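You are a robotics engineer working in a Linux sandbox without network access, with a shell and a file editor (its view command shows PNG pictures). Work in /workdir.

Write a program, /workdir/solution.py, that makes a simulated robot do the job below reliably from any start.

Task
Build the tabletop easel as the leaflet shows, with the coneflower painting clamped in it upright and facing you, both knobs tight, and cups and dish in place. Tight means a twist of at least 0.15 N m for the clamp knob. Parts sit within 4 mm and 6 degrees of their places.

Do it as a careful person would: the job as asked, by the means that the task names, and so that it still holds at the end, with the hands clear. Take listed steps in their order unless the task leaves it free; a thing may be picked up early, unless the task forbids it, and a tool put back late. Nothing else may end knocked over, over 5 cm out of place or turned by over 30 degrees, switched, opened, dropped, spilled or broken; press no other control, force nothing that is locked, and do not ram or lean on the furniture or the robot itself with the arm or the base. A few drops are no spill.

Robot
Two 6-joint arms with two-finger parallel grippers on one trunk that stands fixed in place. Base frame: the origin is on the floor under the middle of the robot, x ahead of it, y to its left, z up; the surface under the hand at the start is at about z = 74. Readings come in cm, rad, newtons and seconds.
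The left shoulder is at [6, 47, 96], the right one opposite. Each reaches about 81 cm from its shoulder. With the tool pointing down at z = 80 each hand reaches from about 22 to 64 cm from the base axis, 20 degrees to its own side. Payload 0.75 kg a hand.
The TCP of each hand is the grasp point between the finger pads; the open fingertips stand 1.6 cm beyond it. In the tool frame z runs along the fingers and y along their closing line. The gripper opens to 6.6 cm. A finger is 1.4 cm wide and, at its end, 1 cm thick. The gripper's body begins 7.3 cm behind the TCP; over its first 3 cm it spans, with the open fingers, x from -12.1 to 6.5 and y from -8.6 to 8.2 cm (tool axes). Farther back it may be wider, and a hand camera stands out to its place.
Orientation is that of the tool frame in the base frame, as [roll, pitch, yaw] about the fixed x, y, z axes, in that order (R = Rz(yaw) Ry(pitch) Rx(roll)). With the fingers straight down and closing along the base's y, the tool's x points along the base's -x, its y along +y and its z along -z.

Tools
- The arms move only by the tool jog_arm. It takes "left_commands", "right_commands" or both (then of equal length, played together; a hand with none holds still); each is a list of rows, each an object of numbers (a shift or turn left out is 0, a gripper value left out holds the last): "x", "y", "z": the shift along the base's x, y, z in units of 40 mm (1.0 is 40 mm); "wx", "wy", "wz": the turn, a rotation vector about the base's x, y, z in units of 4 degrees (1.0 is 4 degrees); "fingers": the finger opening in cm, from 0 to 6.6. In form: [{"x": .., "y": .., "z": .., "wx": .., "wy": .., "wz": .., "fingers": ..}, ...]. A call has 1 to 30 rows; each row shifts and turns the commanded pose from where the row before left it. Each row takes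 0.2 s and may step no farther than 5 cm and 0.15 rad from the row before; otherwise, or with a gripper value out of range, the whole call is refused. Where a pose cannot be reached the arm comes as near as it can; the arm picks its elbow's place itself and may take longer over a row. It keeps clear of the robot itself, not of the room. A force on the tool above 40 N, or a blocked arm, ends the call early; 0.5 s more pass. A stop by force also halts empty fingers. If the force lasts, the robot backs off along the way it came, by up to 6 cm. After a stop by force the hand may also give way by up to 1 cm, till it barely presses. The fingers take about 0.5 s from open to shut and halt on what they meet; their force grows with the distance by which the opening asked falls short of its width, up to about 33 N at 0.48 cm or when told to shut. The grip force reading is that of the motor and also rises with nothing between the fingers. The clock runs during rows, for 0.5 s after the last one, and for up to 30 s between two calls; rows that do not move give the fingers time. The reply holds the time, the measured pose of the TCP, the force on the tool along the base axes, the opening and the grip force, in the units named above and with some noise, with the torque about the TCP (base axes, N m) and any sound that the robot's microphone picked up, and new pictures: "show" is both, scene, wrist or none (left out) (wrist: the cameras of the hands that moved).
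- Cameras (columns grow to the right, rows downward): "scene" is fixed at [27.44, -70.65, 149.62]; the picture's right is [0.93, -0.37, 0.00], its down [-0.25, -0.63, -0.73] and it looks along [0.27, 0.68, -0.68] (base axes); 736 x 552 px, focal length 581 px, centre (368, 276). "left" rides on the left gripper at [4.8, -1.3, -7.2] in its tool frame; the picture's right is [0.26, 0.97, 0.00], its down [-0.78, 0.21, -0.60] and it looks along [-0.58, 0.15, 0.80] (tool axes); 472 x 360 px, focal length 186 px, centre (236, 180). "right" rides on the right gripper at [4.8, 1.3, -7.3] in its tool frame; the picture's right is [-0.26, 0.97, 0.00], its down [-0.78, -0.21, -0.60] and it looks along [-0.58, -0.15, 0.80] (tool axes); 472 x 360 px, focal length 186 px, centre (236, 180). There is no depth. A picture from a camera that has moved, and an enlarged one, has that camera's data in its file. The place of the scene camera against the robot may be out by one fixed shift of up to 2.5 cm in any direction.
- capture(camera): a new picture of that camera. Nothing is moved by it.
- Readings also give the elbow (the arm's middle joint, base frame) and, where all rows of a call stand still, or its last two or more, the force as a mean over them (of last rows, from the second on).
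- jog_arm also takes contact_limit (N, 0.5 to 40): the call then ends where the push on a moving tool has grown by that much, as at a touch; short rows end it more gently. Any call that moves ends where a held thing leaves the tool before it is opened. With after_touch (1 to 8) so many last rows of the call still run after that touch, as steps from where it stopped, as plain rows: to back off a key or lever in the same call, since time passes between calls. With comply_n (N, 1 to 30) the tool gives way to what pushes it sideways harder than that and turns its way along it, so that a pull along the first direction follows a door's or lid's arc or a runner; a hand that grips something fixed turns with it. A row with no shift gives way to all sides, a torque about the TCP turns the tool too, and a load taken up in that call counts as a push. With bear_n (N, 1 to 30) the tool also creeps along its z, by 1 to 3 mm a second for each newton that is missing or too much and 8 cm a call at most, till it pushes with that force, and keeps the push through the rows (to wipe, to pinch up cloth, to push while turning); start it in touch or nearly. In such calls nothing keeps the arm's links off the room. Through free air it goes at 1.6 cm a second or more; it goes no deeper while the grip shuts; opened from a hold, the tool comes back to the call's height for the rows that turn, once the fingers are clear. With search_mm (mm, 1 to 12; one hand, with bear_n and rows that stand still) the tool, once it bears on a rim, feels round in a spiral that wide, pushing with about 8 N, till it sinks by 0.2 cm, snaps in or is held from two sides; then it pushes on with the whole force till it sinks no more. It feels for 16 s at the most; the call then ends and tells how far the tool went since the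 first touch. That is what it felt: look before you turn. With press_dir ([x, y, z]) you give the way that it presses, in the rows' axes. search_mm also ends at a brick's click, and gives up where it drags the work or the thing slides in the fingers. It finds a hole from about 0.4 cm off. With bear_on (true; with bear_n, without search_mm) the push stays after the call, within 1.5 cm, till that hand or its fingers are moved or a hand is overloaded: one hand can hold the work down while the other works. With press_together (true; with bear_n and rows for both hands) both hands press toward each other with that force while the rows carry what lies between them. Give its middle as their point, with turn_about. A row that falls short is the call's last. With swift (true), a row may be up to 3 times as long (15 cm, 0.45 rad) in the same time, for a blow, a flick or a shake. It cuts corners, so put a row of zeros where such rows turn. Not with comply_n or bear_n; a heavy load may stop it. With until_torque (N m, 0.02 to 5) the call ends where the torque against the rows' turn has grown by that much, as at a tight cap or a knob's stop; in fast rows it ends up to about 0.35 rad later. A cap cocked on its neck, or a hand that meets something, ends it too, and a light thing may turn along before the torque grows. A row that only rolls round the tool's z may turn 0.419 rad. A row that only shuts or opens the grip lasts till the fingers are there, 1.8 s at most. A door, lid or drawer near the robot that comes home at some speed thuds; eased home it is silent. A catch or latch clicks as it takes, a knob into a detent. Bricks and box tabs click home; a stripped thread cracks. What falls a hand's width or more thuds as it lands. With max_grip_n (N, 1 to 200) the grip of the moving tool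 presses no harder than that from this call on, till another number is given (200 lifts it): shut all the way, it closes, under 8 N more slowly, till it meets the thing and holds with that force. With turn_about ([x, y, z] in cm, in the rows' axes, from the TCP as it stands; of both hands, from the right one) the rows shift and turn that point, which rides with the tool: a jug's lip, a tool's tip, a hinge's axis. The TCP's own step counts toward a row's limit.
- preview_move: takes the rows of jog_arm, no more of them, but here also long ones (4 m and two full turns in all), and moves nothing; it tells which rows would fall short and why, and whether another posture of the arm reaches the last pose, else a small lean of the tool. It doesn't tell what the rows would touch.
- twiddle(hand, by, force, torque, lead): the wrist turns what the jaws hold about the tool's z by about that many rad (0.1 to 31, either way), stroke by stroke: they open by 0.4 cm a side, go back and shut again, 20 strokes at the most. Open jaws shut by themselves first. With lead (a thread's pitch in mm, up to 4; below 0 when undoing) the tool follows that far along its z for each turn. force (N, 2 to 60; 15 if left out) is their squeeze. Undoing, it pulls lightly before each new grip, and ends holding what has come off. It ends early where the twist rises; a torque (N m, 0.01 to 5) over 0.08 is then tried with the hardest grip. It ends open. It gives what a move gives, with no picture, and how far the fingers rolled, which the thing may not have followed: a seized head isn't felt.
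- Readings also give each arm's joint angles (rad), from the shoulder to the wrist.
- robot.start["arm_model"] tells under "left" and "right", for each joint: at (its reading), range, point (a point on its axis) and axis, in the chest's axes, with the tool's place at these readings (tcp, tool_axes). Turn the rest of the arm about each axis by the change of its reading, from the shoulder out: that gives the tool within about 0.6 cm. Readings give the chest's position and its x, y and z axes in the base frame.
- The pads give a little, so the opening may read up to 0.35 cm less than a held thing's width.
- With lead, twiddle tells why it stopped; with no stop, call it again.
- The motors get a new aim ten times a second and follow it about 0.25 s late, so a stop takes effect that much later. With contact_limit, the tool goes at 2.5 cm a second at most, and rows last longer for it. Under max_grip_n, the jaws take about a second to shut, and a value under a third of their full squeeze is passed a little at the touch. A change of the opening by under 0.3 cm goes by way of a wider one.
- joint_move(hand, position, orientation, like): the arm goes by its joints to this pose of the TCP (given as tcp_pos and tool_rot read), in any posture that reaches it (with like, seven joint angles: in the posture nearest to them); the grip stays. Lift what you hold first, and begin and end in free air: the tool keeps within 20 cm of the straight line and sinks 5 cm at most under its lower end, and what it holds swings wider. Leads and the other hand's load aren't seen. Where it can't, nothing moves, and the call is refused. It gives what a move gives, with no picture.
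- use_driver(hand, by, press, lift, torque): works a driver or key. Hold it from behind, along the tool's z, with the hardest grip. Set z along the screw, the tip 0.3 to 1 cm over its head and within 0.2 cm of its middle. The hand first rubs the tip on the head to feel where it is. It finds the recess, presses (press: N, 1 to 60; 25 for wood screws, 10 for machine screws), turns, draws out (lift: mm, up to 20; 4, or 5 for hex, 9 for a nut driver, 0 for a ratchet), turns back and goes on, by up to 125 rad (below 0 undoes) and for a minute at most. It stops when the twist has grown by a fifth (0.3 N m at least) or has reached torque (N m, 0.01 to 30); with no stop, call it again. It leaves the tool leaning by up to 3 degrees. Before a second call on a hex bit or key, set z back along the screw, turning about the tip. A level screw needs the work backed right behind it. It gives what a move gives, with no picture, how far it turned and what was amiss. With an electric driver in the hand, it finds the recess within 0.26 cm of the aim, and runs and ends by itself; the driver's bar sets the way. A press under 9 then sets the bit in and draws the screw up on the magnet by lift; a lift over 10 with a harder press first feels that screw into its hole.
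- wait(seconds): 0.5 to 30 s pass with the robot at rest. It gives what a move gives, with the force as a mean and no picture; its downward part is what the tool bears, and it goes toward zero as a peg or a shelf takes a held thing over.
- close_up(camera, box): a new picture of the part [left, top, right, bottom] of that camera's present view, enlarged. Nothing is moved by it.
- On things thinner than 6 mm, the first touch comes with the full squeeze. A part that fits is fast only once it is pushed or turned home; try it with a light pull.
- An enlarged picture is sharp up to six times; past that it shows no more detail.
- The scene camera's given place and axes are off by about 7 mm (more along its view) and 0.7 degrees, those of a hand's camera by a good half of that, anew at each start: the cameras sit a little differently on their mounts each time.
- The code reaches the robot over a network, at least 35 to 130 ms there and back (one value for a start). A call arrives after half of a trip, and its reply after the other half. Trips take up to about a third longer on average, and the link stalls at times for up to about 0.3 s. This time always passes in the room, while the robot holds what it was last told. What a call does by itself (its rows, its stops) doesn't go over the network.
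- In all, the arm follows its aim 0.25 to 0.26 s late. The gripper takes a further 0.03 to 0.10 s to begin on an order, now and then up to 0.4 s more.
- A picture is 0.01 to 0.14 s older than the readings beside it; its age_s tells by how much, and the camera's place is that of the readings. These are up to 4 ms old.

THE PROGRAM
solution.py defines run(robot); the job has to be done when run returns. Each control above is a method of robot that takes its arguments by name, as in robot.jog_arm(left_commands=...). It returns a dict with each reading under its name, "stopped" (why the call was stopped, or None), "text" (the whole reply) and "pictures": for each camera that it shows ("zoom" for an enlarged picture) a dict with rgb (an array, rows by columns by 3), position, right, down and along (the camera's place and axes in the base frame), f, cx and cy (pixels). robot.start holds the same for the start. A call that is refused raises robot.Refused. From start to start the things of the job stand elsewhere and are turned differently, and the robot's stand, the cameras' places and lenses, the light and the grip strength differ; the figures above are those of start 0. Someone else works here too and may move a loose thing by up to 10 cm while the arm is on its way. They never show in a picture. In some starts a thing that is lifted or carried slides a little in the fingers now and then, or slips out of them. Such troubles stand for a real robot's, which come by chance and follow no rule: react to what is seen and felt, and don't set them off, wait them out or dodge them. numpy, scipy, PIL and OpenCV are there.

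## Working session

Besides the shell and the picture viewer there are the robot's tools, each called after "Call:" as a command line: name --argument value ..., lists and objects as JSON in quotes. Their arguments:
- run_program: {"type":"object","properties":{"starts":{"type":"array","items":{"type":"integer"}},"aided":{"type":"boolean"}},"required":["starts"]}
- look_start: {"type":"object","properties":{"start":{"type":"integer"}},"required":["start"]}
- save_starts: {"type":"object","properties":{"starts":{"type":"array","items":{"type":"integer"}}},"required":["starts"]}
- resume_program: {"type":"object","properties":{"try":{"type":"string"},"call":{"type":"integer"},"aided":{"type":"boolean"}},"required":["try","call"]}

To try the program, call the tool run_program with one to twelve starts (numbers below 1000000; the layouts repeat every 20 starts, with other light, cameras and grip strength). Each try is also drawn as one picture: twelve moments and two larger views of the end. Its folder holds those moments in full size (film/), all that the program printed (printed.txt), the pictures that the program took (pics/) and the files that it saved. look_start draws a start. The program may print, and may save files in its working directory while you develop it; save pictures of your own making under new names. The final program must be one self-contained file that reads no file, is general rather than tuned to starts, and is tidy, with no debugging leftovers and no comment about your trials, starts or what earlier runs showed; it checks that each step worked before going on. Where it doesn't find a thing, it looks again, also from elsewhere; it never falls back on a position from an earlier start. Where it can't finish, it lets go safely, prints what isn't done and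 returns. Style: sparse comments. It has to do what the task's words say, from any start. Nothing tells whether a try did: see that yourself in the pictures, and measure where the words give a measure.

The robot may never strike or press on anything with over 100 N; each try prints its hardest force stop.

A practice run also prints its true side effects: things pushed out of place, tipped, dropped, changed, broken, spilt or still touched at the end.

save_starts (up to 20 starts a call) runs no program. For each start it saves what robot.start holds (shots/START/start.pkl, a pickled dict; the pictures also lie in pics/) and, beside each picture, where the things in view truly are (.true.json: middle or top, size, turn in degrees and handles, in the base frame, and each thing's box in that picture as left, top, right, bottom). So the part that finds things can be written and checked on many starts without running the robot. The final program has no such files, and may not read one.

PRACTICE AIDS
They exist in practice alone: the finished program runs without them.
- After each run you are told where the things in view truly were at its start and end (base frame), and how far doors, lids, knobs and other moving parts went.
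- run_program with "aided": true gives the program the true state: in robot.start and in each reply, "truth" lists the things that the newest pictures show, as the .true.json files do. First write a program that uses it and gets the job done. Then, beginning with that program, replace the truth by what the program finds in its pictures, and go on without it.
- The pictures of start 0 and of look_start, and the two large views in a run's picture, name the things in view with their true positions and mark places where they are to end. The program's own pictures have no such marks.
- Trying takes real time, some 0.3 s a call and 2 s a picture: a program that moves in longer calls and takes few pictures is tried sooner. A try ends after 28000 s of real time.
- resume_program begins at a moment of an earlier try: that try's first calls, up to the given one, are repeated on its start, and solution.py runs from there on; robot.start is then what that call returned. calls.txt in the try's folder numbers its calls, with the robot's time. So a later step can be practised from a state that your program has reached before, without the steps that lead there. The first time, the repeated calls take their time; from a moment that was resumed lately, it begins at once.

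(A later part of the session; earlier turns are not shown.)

```bash
cd /workdir && cat src/h_build.py src/x_run.py devtail.py exp4.py
```

```text
# ---------------------------------------------------------------- the easel

def corner_first(x, y):
    """A track on which a foot dips its corner (x, y) into the socket, finds both walls and straightens up."""
    corner, way = np.array((x, y, 0)), np.sign((x, y, 0))
    steps = ((-0.2, 0.2, 20), (-0.2, -0.3, 20), (0.15, -0.4, 20), (0.2, -0.45, 13), (0.2, -0.5, 6), (0.15, -0.6, 1), (0, -1.2, 0))
    return [pose(across * way + down * Z) @ turn(np.cross(Z, way), lean, corner) for across, down, lean in steps]


CORNERS_FIRST = np.array([corner_first(0.69 * a, 0.99 * b) for a in SIDES for b in SIDES])
LEDGE_Z, RAIL_TOP = PEG_HOLE + 0.7, SHOULDER + 1.2
PITCH, HOME = 0.1, 0.25
HEIGHTS = {'ledge': LEDGE_Z, 'clamp': LEDGE_Z + 12.6, 'rail': SHOULDER}
ORDER = (('upright', 1), ('upright', -1), ('peg', 1), ('peg', -1), ('ledge', 0), ('painting', 0), ('clamp', 0), ('rail', 0),
         ('knob', 1), ('knob', -1), ('dish', 0), ('cup', 1), ('cup', -1))
EASEL = Shape([box((-9.7, 9.7), (-10.5, 10.5), (0, 6)), apply(FRAME, bar((-2, 1.6), (0, RAIL_TOP + 1.6))),
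               apply(FRAME, bar((-3.7, 0), (6, 9.5)))], step=None)


class Builder(Hands):
    def __init__(self, robot):
        super().__init__(robot)
        self.outline = Body('easel', EASEL, parent=self.base)

    def placed(self, *names):
        return [p for p in self.parts if p.name in names and p.placed]

    def occupant(self, name, side):
        return next((p for p in self.placed(name) if p.side == side), None)

    def post(self, side):
        """The frame of an upright, or of where it is to stand."""
        upright = self.occupant('upright', side)
        return upright.T if upright else self.outline.T @ FRAME @ shift(y=side * SPAN)

    def easel(self):
        left, right = self.post(1), self.post(-1)
        return pose((left + right)[:3, 3] / 2, facing((left + right)[:3, 2], apply(left, Z * SHAFT) - apply(right, Z * SHAFT)))

    def place(self, name, side):
        base, posts, slots = self.base, self.placed('upright'), [(0, s * SPAN, 0) for s in SIDES]
        ledge, rail = self.occupant('ledge', 0), self.occupant('rail', 0)
        if name == 'upright':
            return Place(lambda: self.outline.T @ FRAME @ shift(y=side * SPAN), SOCKET, [base], entries=CORNERS_FIRST)
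        if name == 'peg':
            return Place(lambda: self.post(side) @ shift(-0.69, 0, PEG_HOLE) @ turn(Y, -90), 2, posts + [base], [(0, 0, -2)])
        if name in HEIGHTS:
            top, above = (STUD, 1.5) if name == 'rail' else (SHOULDER, 3.1)
            return Place(lambda: self.easel() @ shift(z=HEIGHTS[name]), top - HEIGHTS[name], posts, slots, above=above)
        if name == 'painting':
            return Place(lambda: pose(apply(ledge.T if ledge else self.easel() @ shift(z=LEDGE_Z), (-1.05, 0, 1.6)),
                                      (self.easel() @ turn(Y, -5))[:3, :3]), 0.68, self.placed('ledge') + posts, slots, above=1.5)
        if name == 'knob':
            def seat():
                return apply(inv(self.post(side)) @ rail.T, (0, 0, 1.2))[2] if rail else RAIL_TOP
            return Thread(lambda: self.post(side) @ shift(z=seat()), STUD - RAIL_TOP, posts + self.placed('rail'))
        return Place(lambda: self.outline.T @ shift(-6.365, 7.21 * side, PLATE - 0.7), 0.7, [base])

    def choose(self, name, side):
        """The part to use for a place: the one in hand, the one on its way in, or the one on that side."""
        for attempt in range(4):
            parts, place = [p for p in self.parts if p.name == name and not p.placed], self.place(name, side)
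            if parts:
                return min(parts, key=lambda p: (not p.held, not self.engaged(p, place), -side * p.centre[1]))
            self.hunt()
        raise Mishap('no %s was found' % name)

    def site_base(self):
        """Turns the base on the board till it faces the robot; once it bears parts, only if it is far off."""
        for _ in range(6):
            self.choose('base', 0) if not self.base.found else None
            goal, slack = self.board.T @ shift(-5.65, 0, 0), 3 if self.placed('upright') else 1
            degrees = heading(inv(goal) @ self.base.T)
            log('SITE',*apart(goal,self.base.T)) #DEV
            self.base.placed = abs(degrees) < 4 * slack and apart(goal, self.base.T)[0] < 2 + slack
            if self.base.placed:
                return
            self.empty_hands()
            turns = goal @ shift(y=-0.7 * (abs(degrees) > 15)) @ turn(Z, np.linspace(degrees, 0, 2 + int(abs(degrees) / 15)))
            poses = np.concatenate([[self.base.T], turns, [goal]])
            for count in range(len(poses), 2, -2):
                arm = self.seize(self.base, poses[:count], all_holds('base'))
                if arm:
                    break
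            else:
                self.base.placed = abs(degrees) < 25
                if self.base.placed:
                    return
                break
            self.carry(arm, shift(z=0.15) @ poses[1:count], 1)
            arm.target = None
            arm.settle(poses[count - 1] @ inv(self.base.local), 0.2, tries=2)
            self.let_go(arm)
            self.unsettle(self.base, 0.5)
            self.identify(arm, self.base)
            self.survey()
        raise Mishap('the base cannot be turned to face the robot')

    def free(self, part):
        """Sees to it that the part can be picked up."""
        for attempt in range(7):
            if self.ease(part) < np.inf:
                return
            if not attempt:
                self.inspect(part)
                continue
            for other in self.parts:
                if other not in (part, self.base) and not other.placed and norm(other.centre - part.centre) < 22:
                    other.found = False
                    helps = self.ease(part) < np.inf
                    other.found = True
                    if helps and other.name != 'painting' and self.ease(other) < np.inf:
                        log('IN THE WAY',other.name) #DEV
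                        self.fetch(other, self.place(other.name, 1), aside=True)
                        break
            else:
                self.shove(part)

    def make_room(self):
        """Sets aside the parts that the easel would stand on or put out of reach."""
        self.site_base()
        for part in sorted(self.parts, key=lambda p: not p.held):
            if not part.placed and part.name not in ('upright', 'painting'):
                self.free(part)
                balls = part.shape.balls()
                if (part.held or self.ease(part, more=[self.outline]) > self.ease(part) + 2
                        or clearance(apply(part.T, balls[:, :3]), balls[:, 3], [self.outline]) < 0):
                    log('ASIDE',part.name) #DEV
                    self.fetch(part, self.place(part.name, 1), aside=True)

    def hold_down(self, arm, others):
        """Presses the base onto the board with the shut fingertips, from where they keep clear of the other bodies."""
        ways = unit(RANDOM.normal(size=(900, 3)) * 0.45 - Z)
        R = rot(ways * RANDOM.uniform(-np.pi, np.pi, (900, 1))) @ swing(Z, ways)
        points = apply(self.base.T, RANDOM.choice(box((-6.365,), (-7.21, 0, 7.21), (PLATE + 0.4,)), 900))
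        tips = box((-0.7, 0.7), (-1, 1), (1.6,)) @ R.swapaxes(1, 2)
        T = pose(points - np.c_[tips[..., :2].mean(1), tips[..., 2].min(1)], R)
        cost, q = arm.reach(T[:, None] @ shift(z=np.array((-6, -3, 0))), 0, self.scenery(None) + others, 0.1)
        cost += 2 * (1 + ways[:, 2]) + 8 / np.maximum(arm.room(q[:, -1], 0, others), 0.1)
        if np.nanmin(cost) == np.inf:
            raise Mishap('there is no way to hold the easel down')
        best = np.nanargmin(cost)
        self.travel(arm, q[best, 0], 0)
        arm.slide(T[best])
        arm.settle(T[best], 0.25, tries=2)
        arm.slide(shift(z=-1.9) @ T[best], 0.7, pressing=True)
        log('   holding down',arm.name,ways[best],arm.T[2,3]-T[best,2,3],arm.force) #DEV

    def screw_on(self, arm, knob, place):
        self.line_up(arm, knob, place, shift(z=0.25))
        self.carry(arm, place.pose(place.depth - 0.5))
        self.carry(arm, place.pose(place.depth - 0.5) @ turn(Z, np.arange(-10, -61, -10)), 1.5)
        self.sight(knob, place)
        log('   on stud',offset(inv(place.pose())@knob.T),arm.force) #DEV
        if not self.engaged(knob, place):
            raise Mishap('the knob is not on its stud')

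    def tighten(self, knob, place):
        """Turns the knob by strokes from the side till it sinks no more and the fingers slip on it."""
        holds, out = all_holds('knob'), self.short(knob, place)
        holds = holds.only((holds.width > 2) & (holds.G[:, 0, 2, 2] < -0.4))
        options = [(*self.steering(knob, place.pose(out) @ turn(Z, np.linspace(0, -d, 2 + d // 20)), holds), d)
                   for d in (150, 120, 90, 60, 45)]
        cost, arm, G, width, q, degrees = min(options, key=lambda option: option[0] + 400 / option[-1])
        if cost == np.inf:
            raise Mishap('the knob cannot be turned')
        log('   strokes',arm.name,degrees,G[:3,2]) #DEV
        stroke, heights = turn(Z, np.linspace(0, -degrees, 13)) @ G, []
        self.park(arm.other)
        self.travel(arm, q, width + WIDER)
        self.hold_down(arm.other, [body for angles in arm.line(place.pose(out) @ stroke)[::8] for body in arm.bodies_at(angles)])
        for _ in range(14):
            self.unsettle(knob, 0.1)
            self.unsettle(self.base, 0.1)
            self.sight(knob, place)
            heights.append(self.short(knob, place))
            log('   HEIGHT %.3f'%heights[-1],'easel',(inv(self.board.T)@self.base.T)[:2,3],'%.1f'%heading(self.base.T),[(t['yaw'],t['centre'][2]) for t in self.robot.truth or () if t['name']=='clamp knob' and norm(t['centre']-knob.centre)<6]) #DEV
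            if len(heights) > 1 and heights[-2] - heights[-1] < 0.35 * PITCH and (heights[-1] < 0.15 or len(heights) > 2):
                break
            for _ in range(int(np.ceil(360 / degrees))):
                T = place.pose(heights[-1] - PITCH / 2) @ stroke
                arm.slide(T[0])
                arm.settle(T[0], 0.18, PAD, tries=2)
                arm.grip(0)
                arm.slide(pose(-0.1 * knob.T[:3, 2]) @ T[1:], 3, pressing=True)
                log('   STROKE',offset(inv(T[-1])@arm.T),arm.force,'twist %.2f'%(arm.torque@knob.T[:3,2]),'roll %.2f'%(arm.torque@arm.T[:3,2]),'gap %.2f'%arm.gap) #DEV
                arm.target = None
                arm.grip(width + WIDER)
                arm.slide(T[::-1] @ shift(z=-1), 3.5)
                if self.robot.truth and heights[-1]<.2: self.snap(arm); log('     yaw',[t['yaw'] for t in self.robot.truth if t['name']=='clamp knob' and norm(t['centre']-knob.centre)<6]) #DEV
        arm.slide(arm.T @ shift(z=-5))
        arm.other.target = None
        arm.other.slide(shift(z=1.5) @ arm.other.T @ shift(z=np.array((0, -5))))
        if heights[-1] > 0.15:
            raise Mishap('the knob does not go down on its stud')

    def fit_part(self, name, side):
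        self.site_base()
        part, place, arm = self.choose(name, side), self.place(name, side), None
        log('STEP',name,side) #DEV
        try:
            if part.held or not self.engaged(part, place):
                self.free(part)
                arm = self.fetch(part, place)
                self.bring(arm, part, place)
                self.check_hold(arm)
                self.watch(arm.other, place)
                self.sight(part, place)
                (self.screw_on if name == 'knob' else self.put_in)(arm, part, place)
            elif name != 'knob' and self.short(part, place) > HOME:
                self.square(part, place)
                arm = self.seize(part, place.pose(np.linspace(self.short(part, place), 0, 5)), all_holds(name))
            if arm and name != 'knob':
                self.press_home(arm, part, place)
                self.carry(arm, place.pose(-0.1))
        except Mishap:
            if part.held and self.engaged(part, place, 1):
                arm = self.holder(part)
                arm.target = None
                arm.slide(pose(place.pose()[:3, 2] * (place.depth + 1.5 - self.short(part, place))) @ arm.T, 1)
            raise
        if arm:
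            self.release(arm, part, place)
        if name == 'knob' and self.engaged(part, place):
            self.tighten(part, place)
        if not self.engaged(part, place) or self.short(part, place) > HOME:
            raise Mishap('the %s is not home' % name)
        self.belief.attach(part, self.base)
        part.placed, part.side = True, side
        checkpoint('in_%s%d'%(part.name,self.kit.index(part))) #DEV

    def guesses(self, part):
        """Poses in which a missing part may be sitting in the easel."""
        todo = [step for step in ORDER if not self.occupant(*step)]
        places = [self.place(*step) for step in todo if step[0] == part.name == todo[0][0] and self.base.placed]
        return [place.pose(out) for place in places for out in np.arange(0, place.depth + 0.1, 0.6 + place.depth / 12)]

    def check_easel(self):
        """Looks at the parts that were put in; those that are no longer home count as not placed."""
        parts = [p for p in self.parts if p.placed and p is not self.base]
        if not parts or not self.base.found:
            return
        points = np.vstack([p.corners for p in parts])
        for arm in self.arms:
            way = unit(points.mean(0) - arm.shoulder.T[:3, 3] * (1, 0.4, 1))
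            self.travel(arm, self.vantage(arm, points, 26, way))
        for part in parts:
            views, place = self.views(self.arms, part.corners), self.place(part.name, part.side)
            self.unsettle(part, 0.1)
            self.fit(views, place.sight + [part], 0.55)
            share = self.borne_out(views, part)
            log('   CHECK',part.name,share,offset(inv(place.pose())@part.T)*(1,1,1,57,57,57)) #DEV
            if share is not None and share < 0.4:
                part.found = part.placed = False
            elif not self.engaged(part, place, 0.6) or self.short(part, place) > HOME + 0.1:
                part.placed = False

    def empty_hands(self):
        for arm in self.arms:
            if arm.held:
                self.fetch(arm.held, self.place(arm.held.name, 1), aside=True)

    def recover(self):
        """Finds out how things stand after a mishap."""
        for arm in self.arms:
            arm.target = None
            if arm.held is self.base:
                self.let_go(arm)
            if arm.held:
                arm.grip(0)
                if arm.gap < 0.6 * (arm.width - 0.1) - 0.05:
                    arm.held.found, arm.held.parent, arm.held = False, None, None
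            if not arm.held:
                arm.grip(arm.gap + 1)
        self.survey()

    def build(self):
        """Takes the steps in their order, and tries again after a mishap as long as there is headway."""
        surveyed = roomy = False
        mishaps, best = 0, 0
        while True:
            todo = [step for step in ORDER if not self.occupant(*step)]
            if len(ORDER) - len(todo) > best:
                mishaps, best = 0, len(ORDER) - len(todo)
            try:
                if not surveyed:
                    self.get_bearings()
                    checkpoint('seen') #DEV
                    surveyed = True
                elif self.shaken:
                    self.recover()
                    if mishaps % 3 == 0:
                        self.empty_hands()
                        self.check_easel()
                    self.shaken = False
                elif not roomy:
                    self.make_room()
                    roomy = True
                elif todo:
                    self.fit_part(*todo[0])
                else:
                    self.site_base()
                    self.check_easel()
                    if all(self.occupant(*step) for step in ORDER):
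                        return
                    raise Mishap('a part has come out of its place')
            except (Mishap, self.robot.Refused) as trouble:
                log('MISHAP',str(trouble)[:200]) #DEV
                mishaps, self.shaken = mishaps + 1, True
                roomy = roomy or mishaps > 4
                if mishaps > 9:
                    raise Mishap(str(trouble))

    shaken = False

    def withdraw(self):
        """Sets down what is still held and takes the hands clear."""
        for action in (self.empty_hands, *[functools.partial(self.park, arm) for arm in self.arms]):
            try:
                action()
            except (Mishap, self.robot.Refused) as trouble:
                print('While taking the hands clear:', trouble)


def run(robot):
    builder = Builder(robot)
    try:
        builder.build()
    except Mishap as trouble:
        print('Stopped because %s. Not done:' % trouble, ', '.join(step[0] for step in ORDER if not builder.occupant(*step)))
    else:
        print('The easel is built.')
    builder.withdraw()


# ======== dev tail
import pickle as _pk, time as _time, glob as _glob, os as _os
_LOG=sys.stdout if globals().get('OFFLINE') else open('log.txt','w',buffering=1); _CALLS=[0,0.0]; _BENCH=[None]; _PIC={}
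_MOV=sys.stdout if globals().get('OFFLINE') else open('moves.txt','w',buffering=1)
np.set_printoptions(precision=2,suppress=True,linewidth=200)
LIMIT_=3600; WALL_=6000; MISH_=8; _T0=_time.time(); _MISH=[0]
class _Cap(BaseException): pass
def log(*a): _MISH[0]+=a[0]=='MISHAP'; print('%d %.0f|'%tuple(_CALLS),*a,file=_LOG)
def _state(b):
    allb=list(b.belief.slots)+[b.board]
    def ref(x): return None if x is None else allb.index(x)
    return dict(P=b.belief.P.copy(),
        bodies=[dict(name=x.name,local=x.local,parent=ref(x.parent),q=getattr(x,'q',None),trim=getattr(x,'trim',None),extra={k:v for k,v in vars(x).items() if isinstance(v,(int,float,str,bool,np.floating,np.bool_,np.integer)) and k!='name'}) for x in allb],
        arms=[dict(aim=a.aim,home=a.home,gap=a.gap,held=ref(a.held),extra={k:v for k,v in vars(a).items() if k in('width','target','closing')}) for a in b.arms],call=_CALLS[0],
        extra={k:v for k,v in vars(b).items() if k in('done','stage')})
def _load(b,s):
    allb=list(b.belief.slots)+[b.board]
    for x,d in zip(allb,s['bodies']):
        x.local=d['local']; x.parent=None if d['parent'] is None else allb[d['parent']]; vars(x).update(d['extra'])
        if d['q'] is not None: x.q=d['q']; x.trim=d['trim']; x.move(np.zeros(12))
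    if s['P'] is not None: b.belief.P=s['P'].copy()
    vars(b).update(s.get('extra',{}))
    for a,d in zip(b.arms,s['arms']):
        a.aim=d['aim']; a.home=d['home']; a.held=None if d['held'] is None else allb[d['held']]; vars(a).update(d['extra'])
        T=a.root@joint_frames(a.q)[6]; a.read({a.name+'_tcp_pos':T[:3,3],a.name+'_tool_rot':Rotation.from_matrix(T[:3,:3]).as_euler('xyz'),a.name+'_joint angles':np.insert(a.q*a.signs,2,0),a.name+'_finger_gap':d['gap'],a.name+'_force':[0,0,0]})
    return allb
TN={'easel base':'base','easel upright':'upright','easel ledge':'ledge','stop peg':'peg','water cup':'cup','coneflower painting':'painting','top clamp':'clamp','head rail':'rail','porcelain dish':'dish','clamp knob':'knob'}
def versus(b,truth):
    tb=[t for t in truth if t['name']=='easel board']
    if not tb: return
    W=b.board.T@inv(shift(*tb[0]['centre'][:2],BOARD_Z)@turn(Z,tb[0]['yaw']+90))
    for p in b.kit:
        c=[(norm(apply(W,t['centre'])-p.centre),t) for t in truth if TN.get(t['name'])==p.name]
        if not p.found: log('VS',p.name,'MISSING')
        elif c: e,t=min(c,key=first); log('VS %-8s'%p.name,'err',p.centre-apply(W,t['centre']),'up',p.T[2,:3],'tilt',t['tilt'],'yaw %.0f %.0f'%(heading(p.T),t['yaw']+90),'BAD' if e>.35 else '')
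def checkpoint(tag):
    _pk.dump(dict(_state(_BENCH[0]),pictures=_BENCH[0].robot.start['pictures']),open('ck_%s.pkl'%tag,'wb')); log('CHECKPOINT',tag,'cpu %.0f'%_time.process_time())
class _Robot:
    def __init__(s,r): s.r=r; s.start=r.start; s.Refused=r.Refused; s.truth=r.start.get('truth'); s.n=0; _os.makedirs('d',exist_ok=True)
    def __getattr__(s,name):
        def call(**k):
            if _CALLS[1]>LIMIT_ or _time.time()-_T0>WALL_ or _MISH[0]>MISH_: raise _Cap()
            o=getattr(s.r,name)(**k); _CALLS[0]+=1; _CALLS[1]=o.get('time_s',_CALLS[1]); s.last=o
            if 'left_joint angles' in o and _BENCH[0]:
                print(_CALLS[0],name,*[(a.name[0],(np.delete(o[a.name+'_joint angles'],2)*a.signs).round(2).tolist(),a.aim.round(2).tolist(),o[a.name+'_force'],o[a.name+'_finger_gap']) for a in _BENCH[0].arms if a.name+'_commands' in k],o['text'][:300].split('time_s')[0].replace('\n',' '),file=_MOV)
            if o.get('truth'): s.truth=o['truth']
            if o.get('stopped'): log('STOP',o['stopped'][:200])
            t=o.get('text','')
            for w in ('sound','thud','click','crack'):
                if w in t: log('SOUND',[l for l in t.split('\n') if w in l][0][:150]); break
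            for cam,p in (o.get('pictures') or {}).items():
                n=_CALLS[0]; p['call']=n; cv2.imwrite('d/%d.png'%n,np.asarray(p['rgb'])[...,::-1],[cv2.IMWRITE_PNG_COMPRESSION,1])
                st=_state(_BENCH[0]); st['P']=st['P']
                _pk.dump(dict(meta={a:b for a,b in p.items() if a!='rgb'},cam=k.get('camera',cam),state=st,truth=o.get('truth')),open('d/%d.pkl'%n,'wb'))
            return o
        return call
_vi=View.__init__
def _vinit(s,p,*a,**k): _vi(s,p,*a,**k); s.call=p.get('call',0)
View.__init__=_vinit
_fit=fit
def fit(belief,views,bodies,blockers,least=0.45):
    T0=[b.T for b in bodies]; t=_time.process_time(); r=_fit(belief,views,bodies,blockers,least); b=bodies[-1]
    log('  fit',[v.call for v in views],'+'.join(x.name for x in bodies) if len(bodies)<4 else 'many','%.2f n%d'%r,'moved %.2f %.1f'%apart(T0[-1],b.T),'' if r[0]>=least else 'REJECT','%.2fs'%(_time.process_time()-t))
    if _BENCH[0] is not None and views and not globals().get('OFFLINE'):
        st=_state(_BENCH[0]); st['P']=None
        for v in views: _pk.dump(st,open('d/%d.after'%v.call,'wb'))
    return r
_bi=Bench.__init__
def _binit(s,r): _BENCH[0]=s; _bi(s,r)
Bench.__init__=_binit

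def resumed(robot,ck,cls):
    s=_pk.load(open('/workdir/runs/'+ck+'.pkl','rb')); now=robot.start
    robot=_Robot(robot); st=_pk.load(open('/workdir/shots/%d/start.pkl'%(int(ck.split('start')[1].split('/')[0])%20),'rb'))
    robot.start=dict(st,pictures=s.get('pictures',st['pictures'])); b=cls(robot); _load(b,s); _CALLS[0]=s['call']
    if 'left_tcp_pos' in now:
        for a in b.arms: a.read(now)
    return b
def guarded(f):
    import traceback
    try: f()
    except _Cap: log('CAPPED'); print('CAPPED')
    except Exception: log(traceback.format_exc()); print('EXC',traceback.format_exc()[-300:])
_run=run
def run(robot):
    global ORDER
    n=int(_os.getcwd().split('start')[-1])
    if n in STEPS_: ORDER=STEPS_[n]; Builder.make_room=lambda s:s.site_base()
    guarded(lambda:_run(_Robot(robot)))
```

```bash
cd /workdir; cat lg2.sh; ls runs
```

```text
#!/bin/bash
# lg2.sh RUNDIR from to [pattern]: condensed log between call numbers
awk -v a=${2:-0} -v b=${3:-99999} '$1+0>=a && $1+0<=b' /workdir/runs/$1/log.txt | grep -v '|   fit .*[0-9] *[0-9.]*s$\|CHECKPOINT\||     [a-z]* [0-9]\|^  \|^Trace\|^$\|^During' | grep "${4:-.}" | sed 's/  */ /g; s/np.float64//g' | cut -c1-${W:-140}
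001_start0
003_start17
004_start0
005_start0
005_start1
005_start13
005_start18
006_start1
006_start14
006_start17
007_start0
007_start10
008_start0
009_start0
010_start0
011_start0
011_start1
011_start10
011_start13
011_start14
011_start17
011_start8
012_start0
012_start11
012_start13
012_start16
012_start18
012_start2
012_start3
013_start3
014_start3
015_start3
016_start3
017_start3
018_start15
018_start16
018_start2
018_start3
018_start5
019_start12
019_start6
020_start16
021_start16
022_start10
022_start14
022_start16
022_start2
022_start3
023_start1
023_start11
023_start14
023_start16
023_start19
023_start3
023_start5
```

```bash
cd /workdir && for s in 1 5; do echo == $s; grep -E "strokes|HEIGHT|STROKE|STEP knob|holding" runs/023_start$s/log.txt | sed -E 's/STROKE .*twist/tw/; s/roll.*//' | awk '/tw /{printf "%s ", $NF; next} {print "\n" $0}' | cut -c1-170 | grep -v '^$' | head -48; done
```

```text
== 1
654 922| STEP knob 1
667 970| STEP knob 1
703 1244| STEP knob 1
741 1303| STEP knob 1
778 1579| STEP knob 1
814 1821| STEP knob 1
872 2003| STEP knob 1
961 2242|    strokes left 60 [ 0.84 -0.22 -0.5 ]
966 2260|    holding down right [ 0.13 -0.07 -0.99] -1.1142136921959178 [-7.3 -7.  22.1]
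968 2260|    HEIGHT 0.575 easel [-4.74 -0.32] -0.3 [(126.0, 102.9)]
0.21 0.19 0.21 0.21 0.21 0.20 
1001 2328|    HEIGHT 0.498 easel [-4.64 -0.35] -0.5 [(129.0, 102.8)]
0.24 0.23 0.18 0.21 0.23 0.17 
1034 2397|    HEIGHT 0.400 easel [-4.64 -0.25] -0.5 [(129.0, 102.7)]
0.24 0.24 0.21 0.21 0.26 0.22 
1066 2464|    HEIGHT 0.319 easel [-4.62 -0.25] -0.5 [(129.0, 102.6)]
0.23 0.23 0.19 0.23 0.22 -0.09 
1105 2541|    HEIGHT 0.195 easel [-4.65 -0.21] -0.2 [(130.0, 102.5)]
0.22 0.23 0.25 0.24 0.22 0.22 
1145 2612|    HEIGHT 0.103 easel [-4.61 -0.29] -0.2 [(139.0, 102.4)]
0.23 0.21 0.23 0.20 0.25 0.25 
1185 2682|    HEIGHT 0.026 easel [-4.69 -0.18] -0.4 [(161.0, 102.3)]
0.52 0.57 0.59 0.53 0.56 0.44 
1223 2751|    HEIGHT 0.005 easel [-4.68 -0.14] -0.6 [(135.0, 102.3)]
1225 2756| STEP knob -1
1268 2812|    strokes right 120 [-0.22  0.84 -0.5 ]
1273 2834|    holding down left [ 0.15 -0.21 -0.97] -1.1573168012676263 [-3.7  5.3 15. ]
1275 2834|    HEIGHT 0.575 easel [-4.62 -0.13] -0.6 [(0.0, 102.9)]
0.32 0.33 0.31 
1293 2887|    HEIGHT 0.501 easel [-4.6  -0.13] -0.6 [(5.0, 102.8)]
0.35 0.34 0.29 
1316 2947|    HEIGHT 0.399 easel [-4.58 -0.17] -0.6 [(6.0, 102.7)]
0.33 0.37 0.35 
1333 2996|    HEIGHT 0.336 easel [-4.58 -0.18] -0.5 [(8.0, 102.6)]
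0.25 0.31 0.29 
1352 3050|    HEIGHT 0.228 easel [-4.57 -0.2 ] -0.4 [(9.0, 102.5)]
0.30 0.31 0.26 
1373 3105|    HEIGHT 0.101 easel [-4.52 -0.21] -0.3 [(9.0, 102.4)]
0.30 0.30 0.43 
1394 3157|    HEIGHT 0.019 easel [-4.56 -0.24] -0.4 [(32.0, 102.3)]
0.55 0.56 0.53 
1416 3210|    HEIGHT 0.014 easel [-4.52 -0.32] -0.4 [(-78.0, 102.3)]
== 5
662 948| STEP knob 1
711 1030|    strokes left 120 [ 0.84  0.22 -0.5 ]
718 1071|    holding down right [-0.02  0.19 -0.98] -1.1052769913300153 [-11.5 -18.3  19.5]
720 1071|    HEIGHT 0.580 easel [-5.56  0.03] 0.3 [(101.0, 102.9)]
0.21 0.19 0.27 
740 1126|    HEIGHT 0.500 easel [-5.51  0.09] 0.3 [(101.0, 102.8)]
0.25 0.20 0.22 
760 1180|    HEIGHT 0.382 easel [-5.46  0.14] 0.2 [(102.0, 102.7)]
0.24 0.26 0.21 
776 1228|    HEIGHT 0.299 easel [-5.44  0.15] 0.2 [(102.0, 102.6)]
0.25 0.26 0.20 
797 1282|    HEIGHT 0.219 easel [-5.42  0.15] 0.2 [(103.0, 102.5)]
0.20 0.19 0.16 
815 1333|    HEIGHT 0.079 easel [-5.42  0.18] 0.2 [(102.0, 102.4)]
0.24 0.20 0.77 
836 1383|    HEIGHT 0.022 easel [-5.44  0.22] 0.1 [(107.0, 102.3)]
0.32 0.29 0.53 
859 1436|    HEIGHT -0.014 easel [-5.43  0.26] -0.1 [(-32.0, 102.3)]
0.62 0.40 0.37 
880 1487|    HEIGHT -0.047 easel [-5.48  0.3 ] -0.3 [(-36.0, 102.3)]
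882 1492| STEP knob -1
922 1543|    strokes right 120 [-0.22  0.84 -0.5 ]
927 1563|    holding down left [ 0.21 -0.01 -0.98] -1.063990588698232 [-1.   0.3 15.7]
929 1563|    HEIGHT 0.589 easel [-5.38  0.33] 0.1 [(124.0, 102.9)]
0.23 0.27 0.22 
946 1611|    HEIGHT 0.527 easel [-5.36  0.31] 0.2 [(125.0, 102.8)]
0.25 0.22 0.20 
969 1666|    HEIGHT 0.407 easel [-5.36  0.3 ] 0.3 [(127.0, 102.7)]
0.24 0.23 0.22 
991 1721|    HEIGHT 0.301 easel [-5.36  0.28] 0.3 [(128.0, 102.6)]
0.25 0.22 0.26 
1008 1769|    HEIGHT 0.186 easel [-5.33  0.28] 0.4 [(129.0, 102.5)]
0.24 0.19 0.18 
1030 1819|    HEIGHT 0.081 easel [-5.33  0.28] 0.3 [(129.0, 102.4)]
0.13 0.30 0.34 
1052 1870|    HEIGHT -0.008 easel [-5.39  0.2 ] 0.7 [(144.0, 102.3)]
0.38 0.56 0.50 
1074 1919|    HEIGHT -0.030 easel [-5.4   0.18] 0.8 [(-13.0, 102.3)]
```

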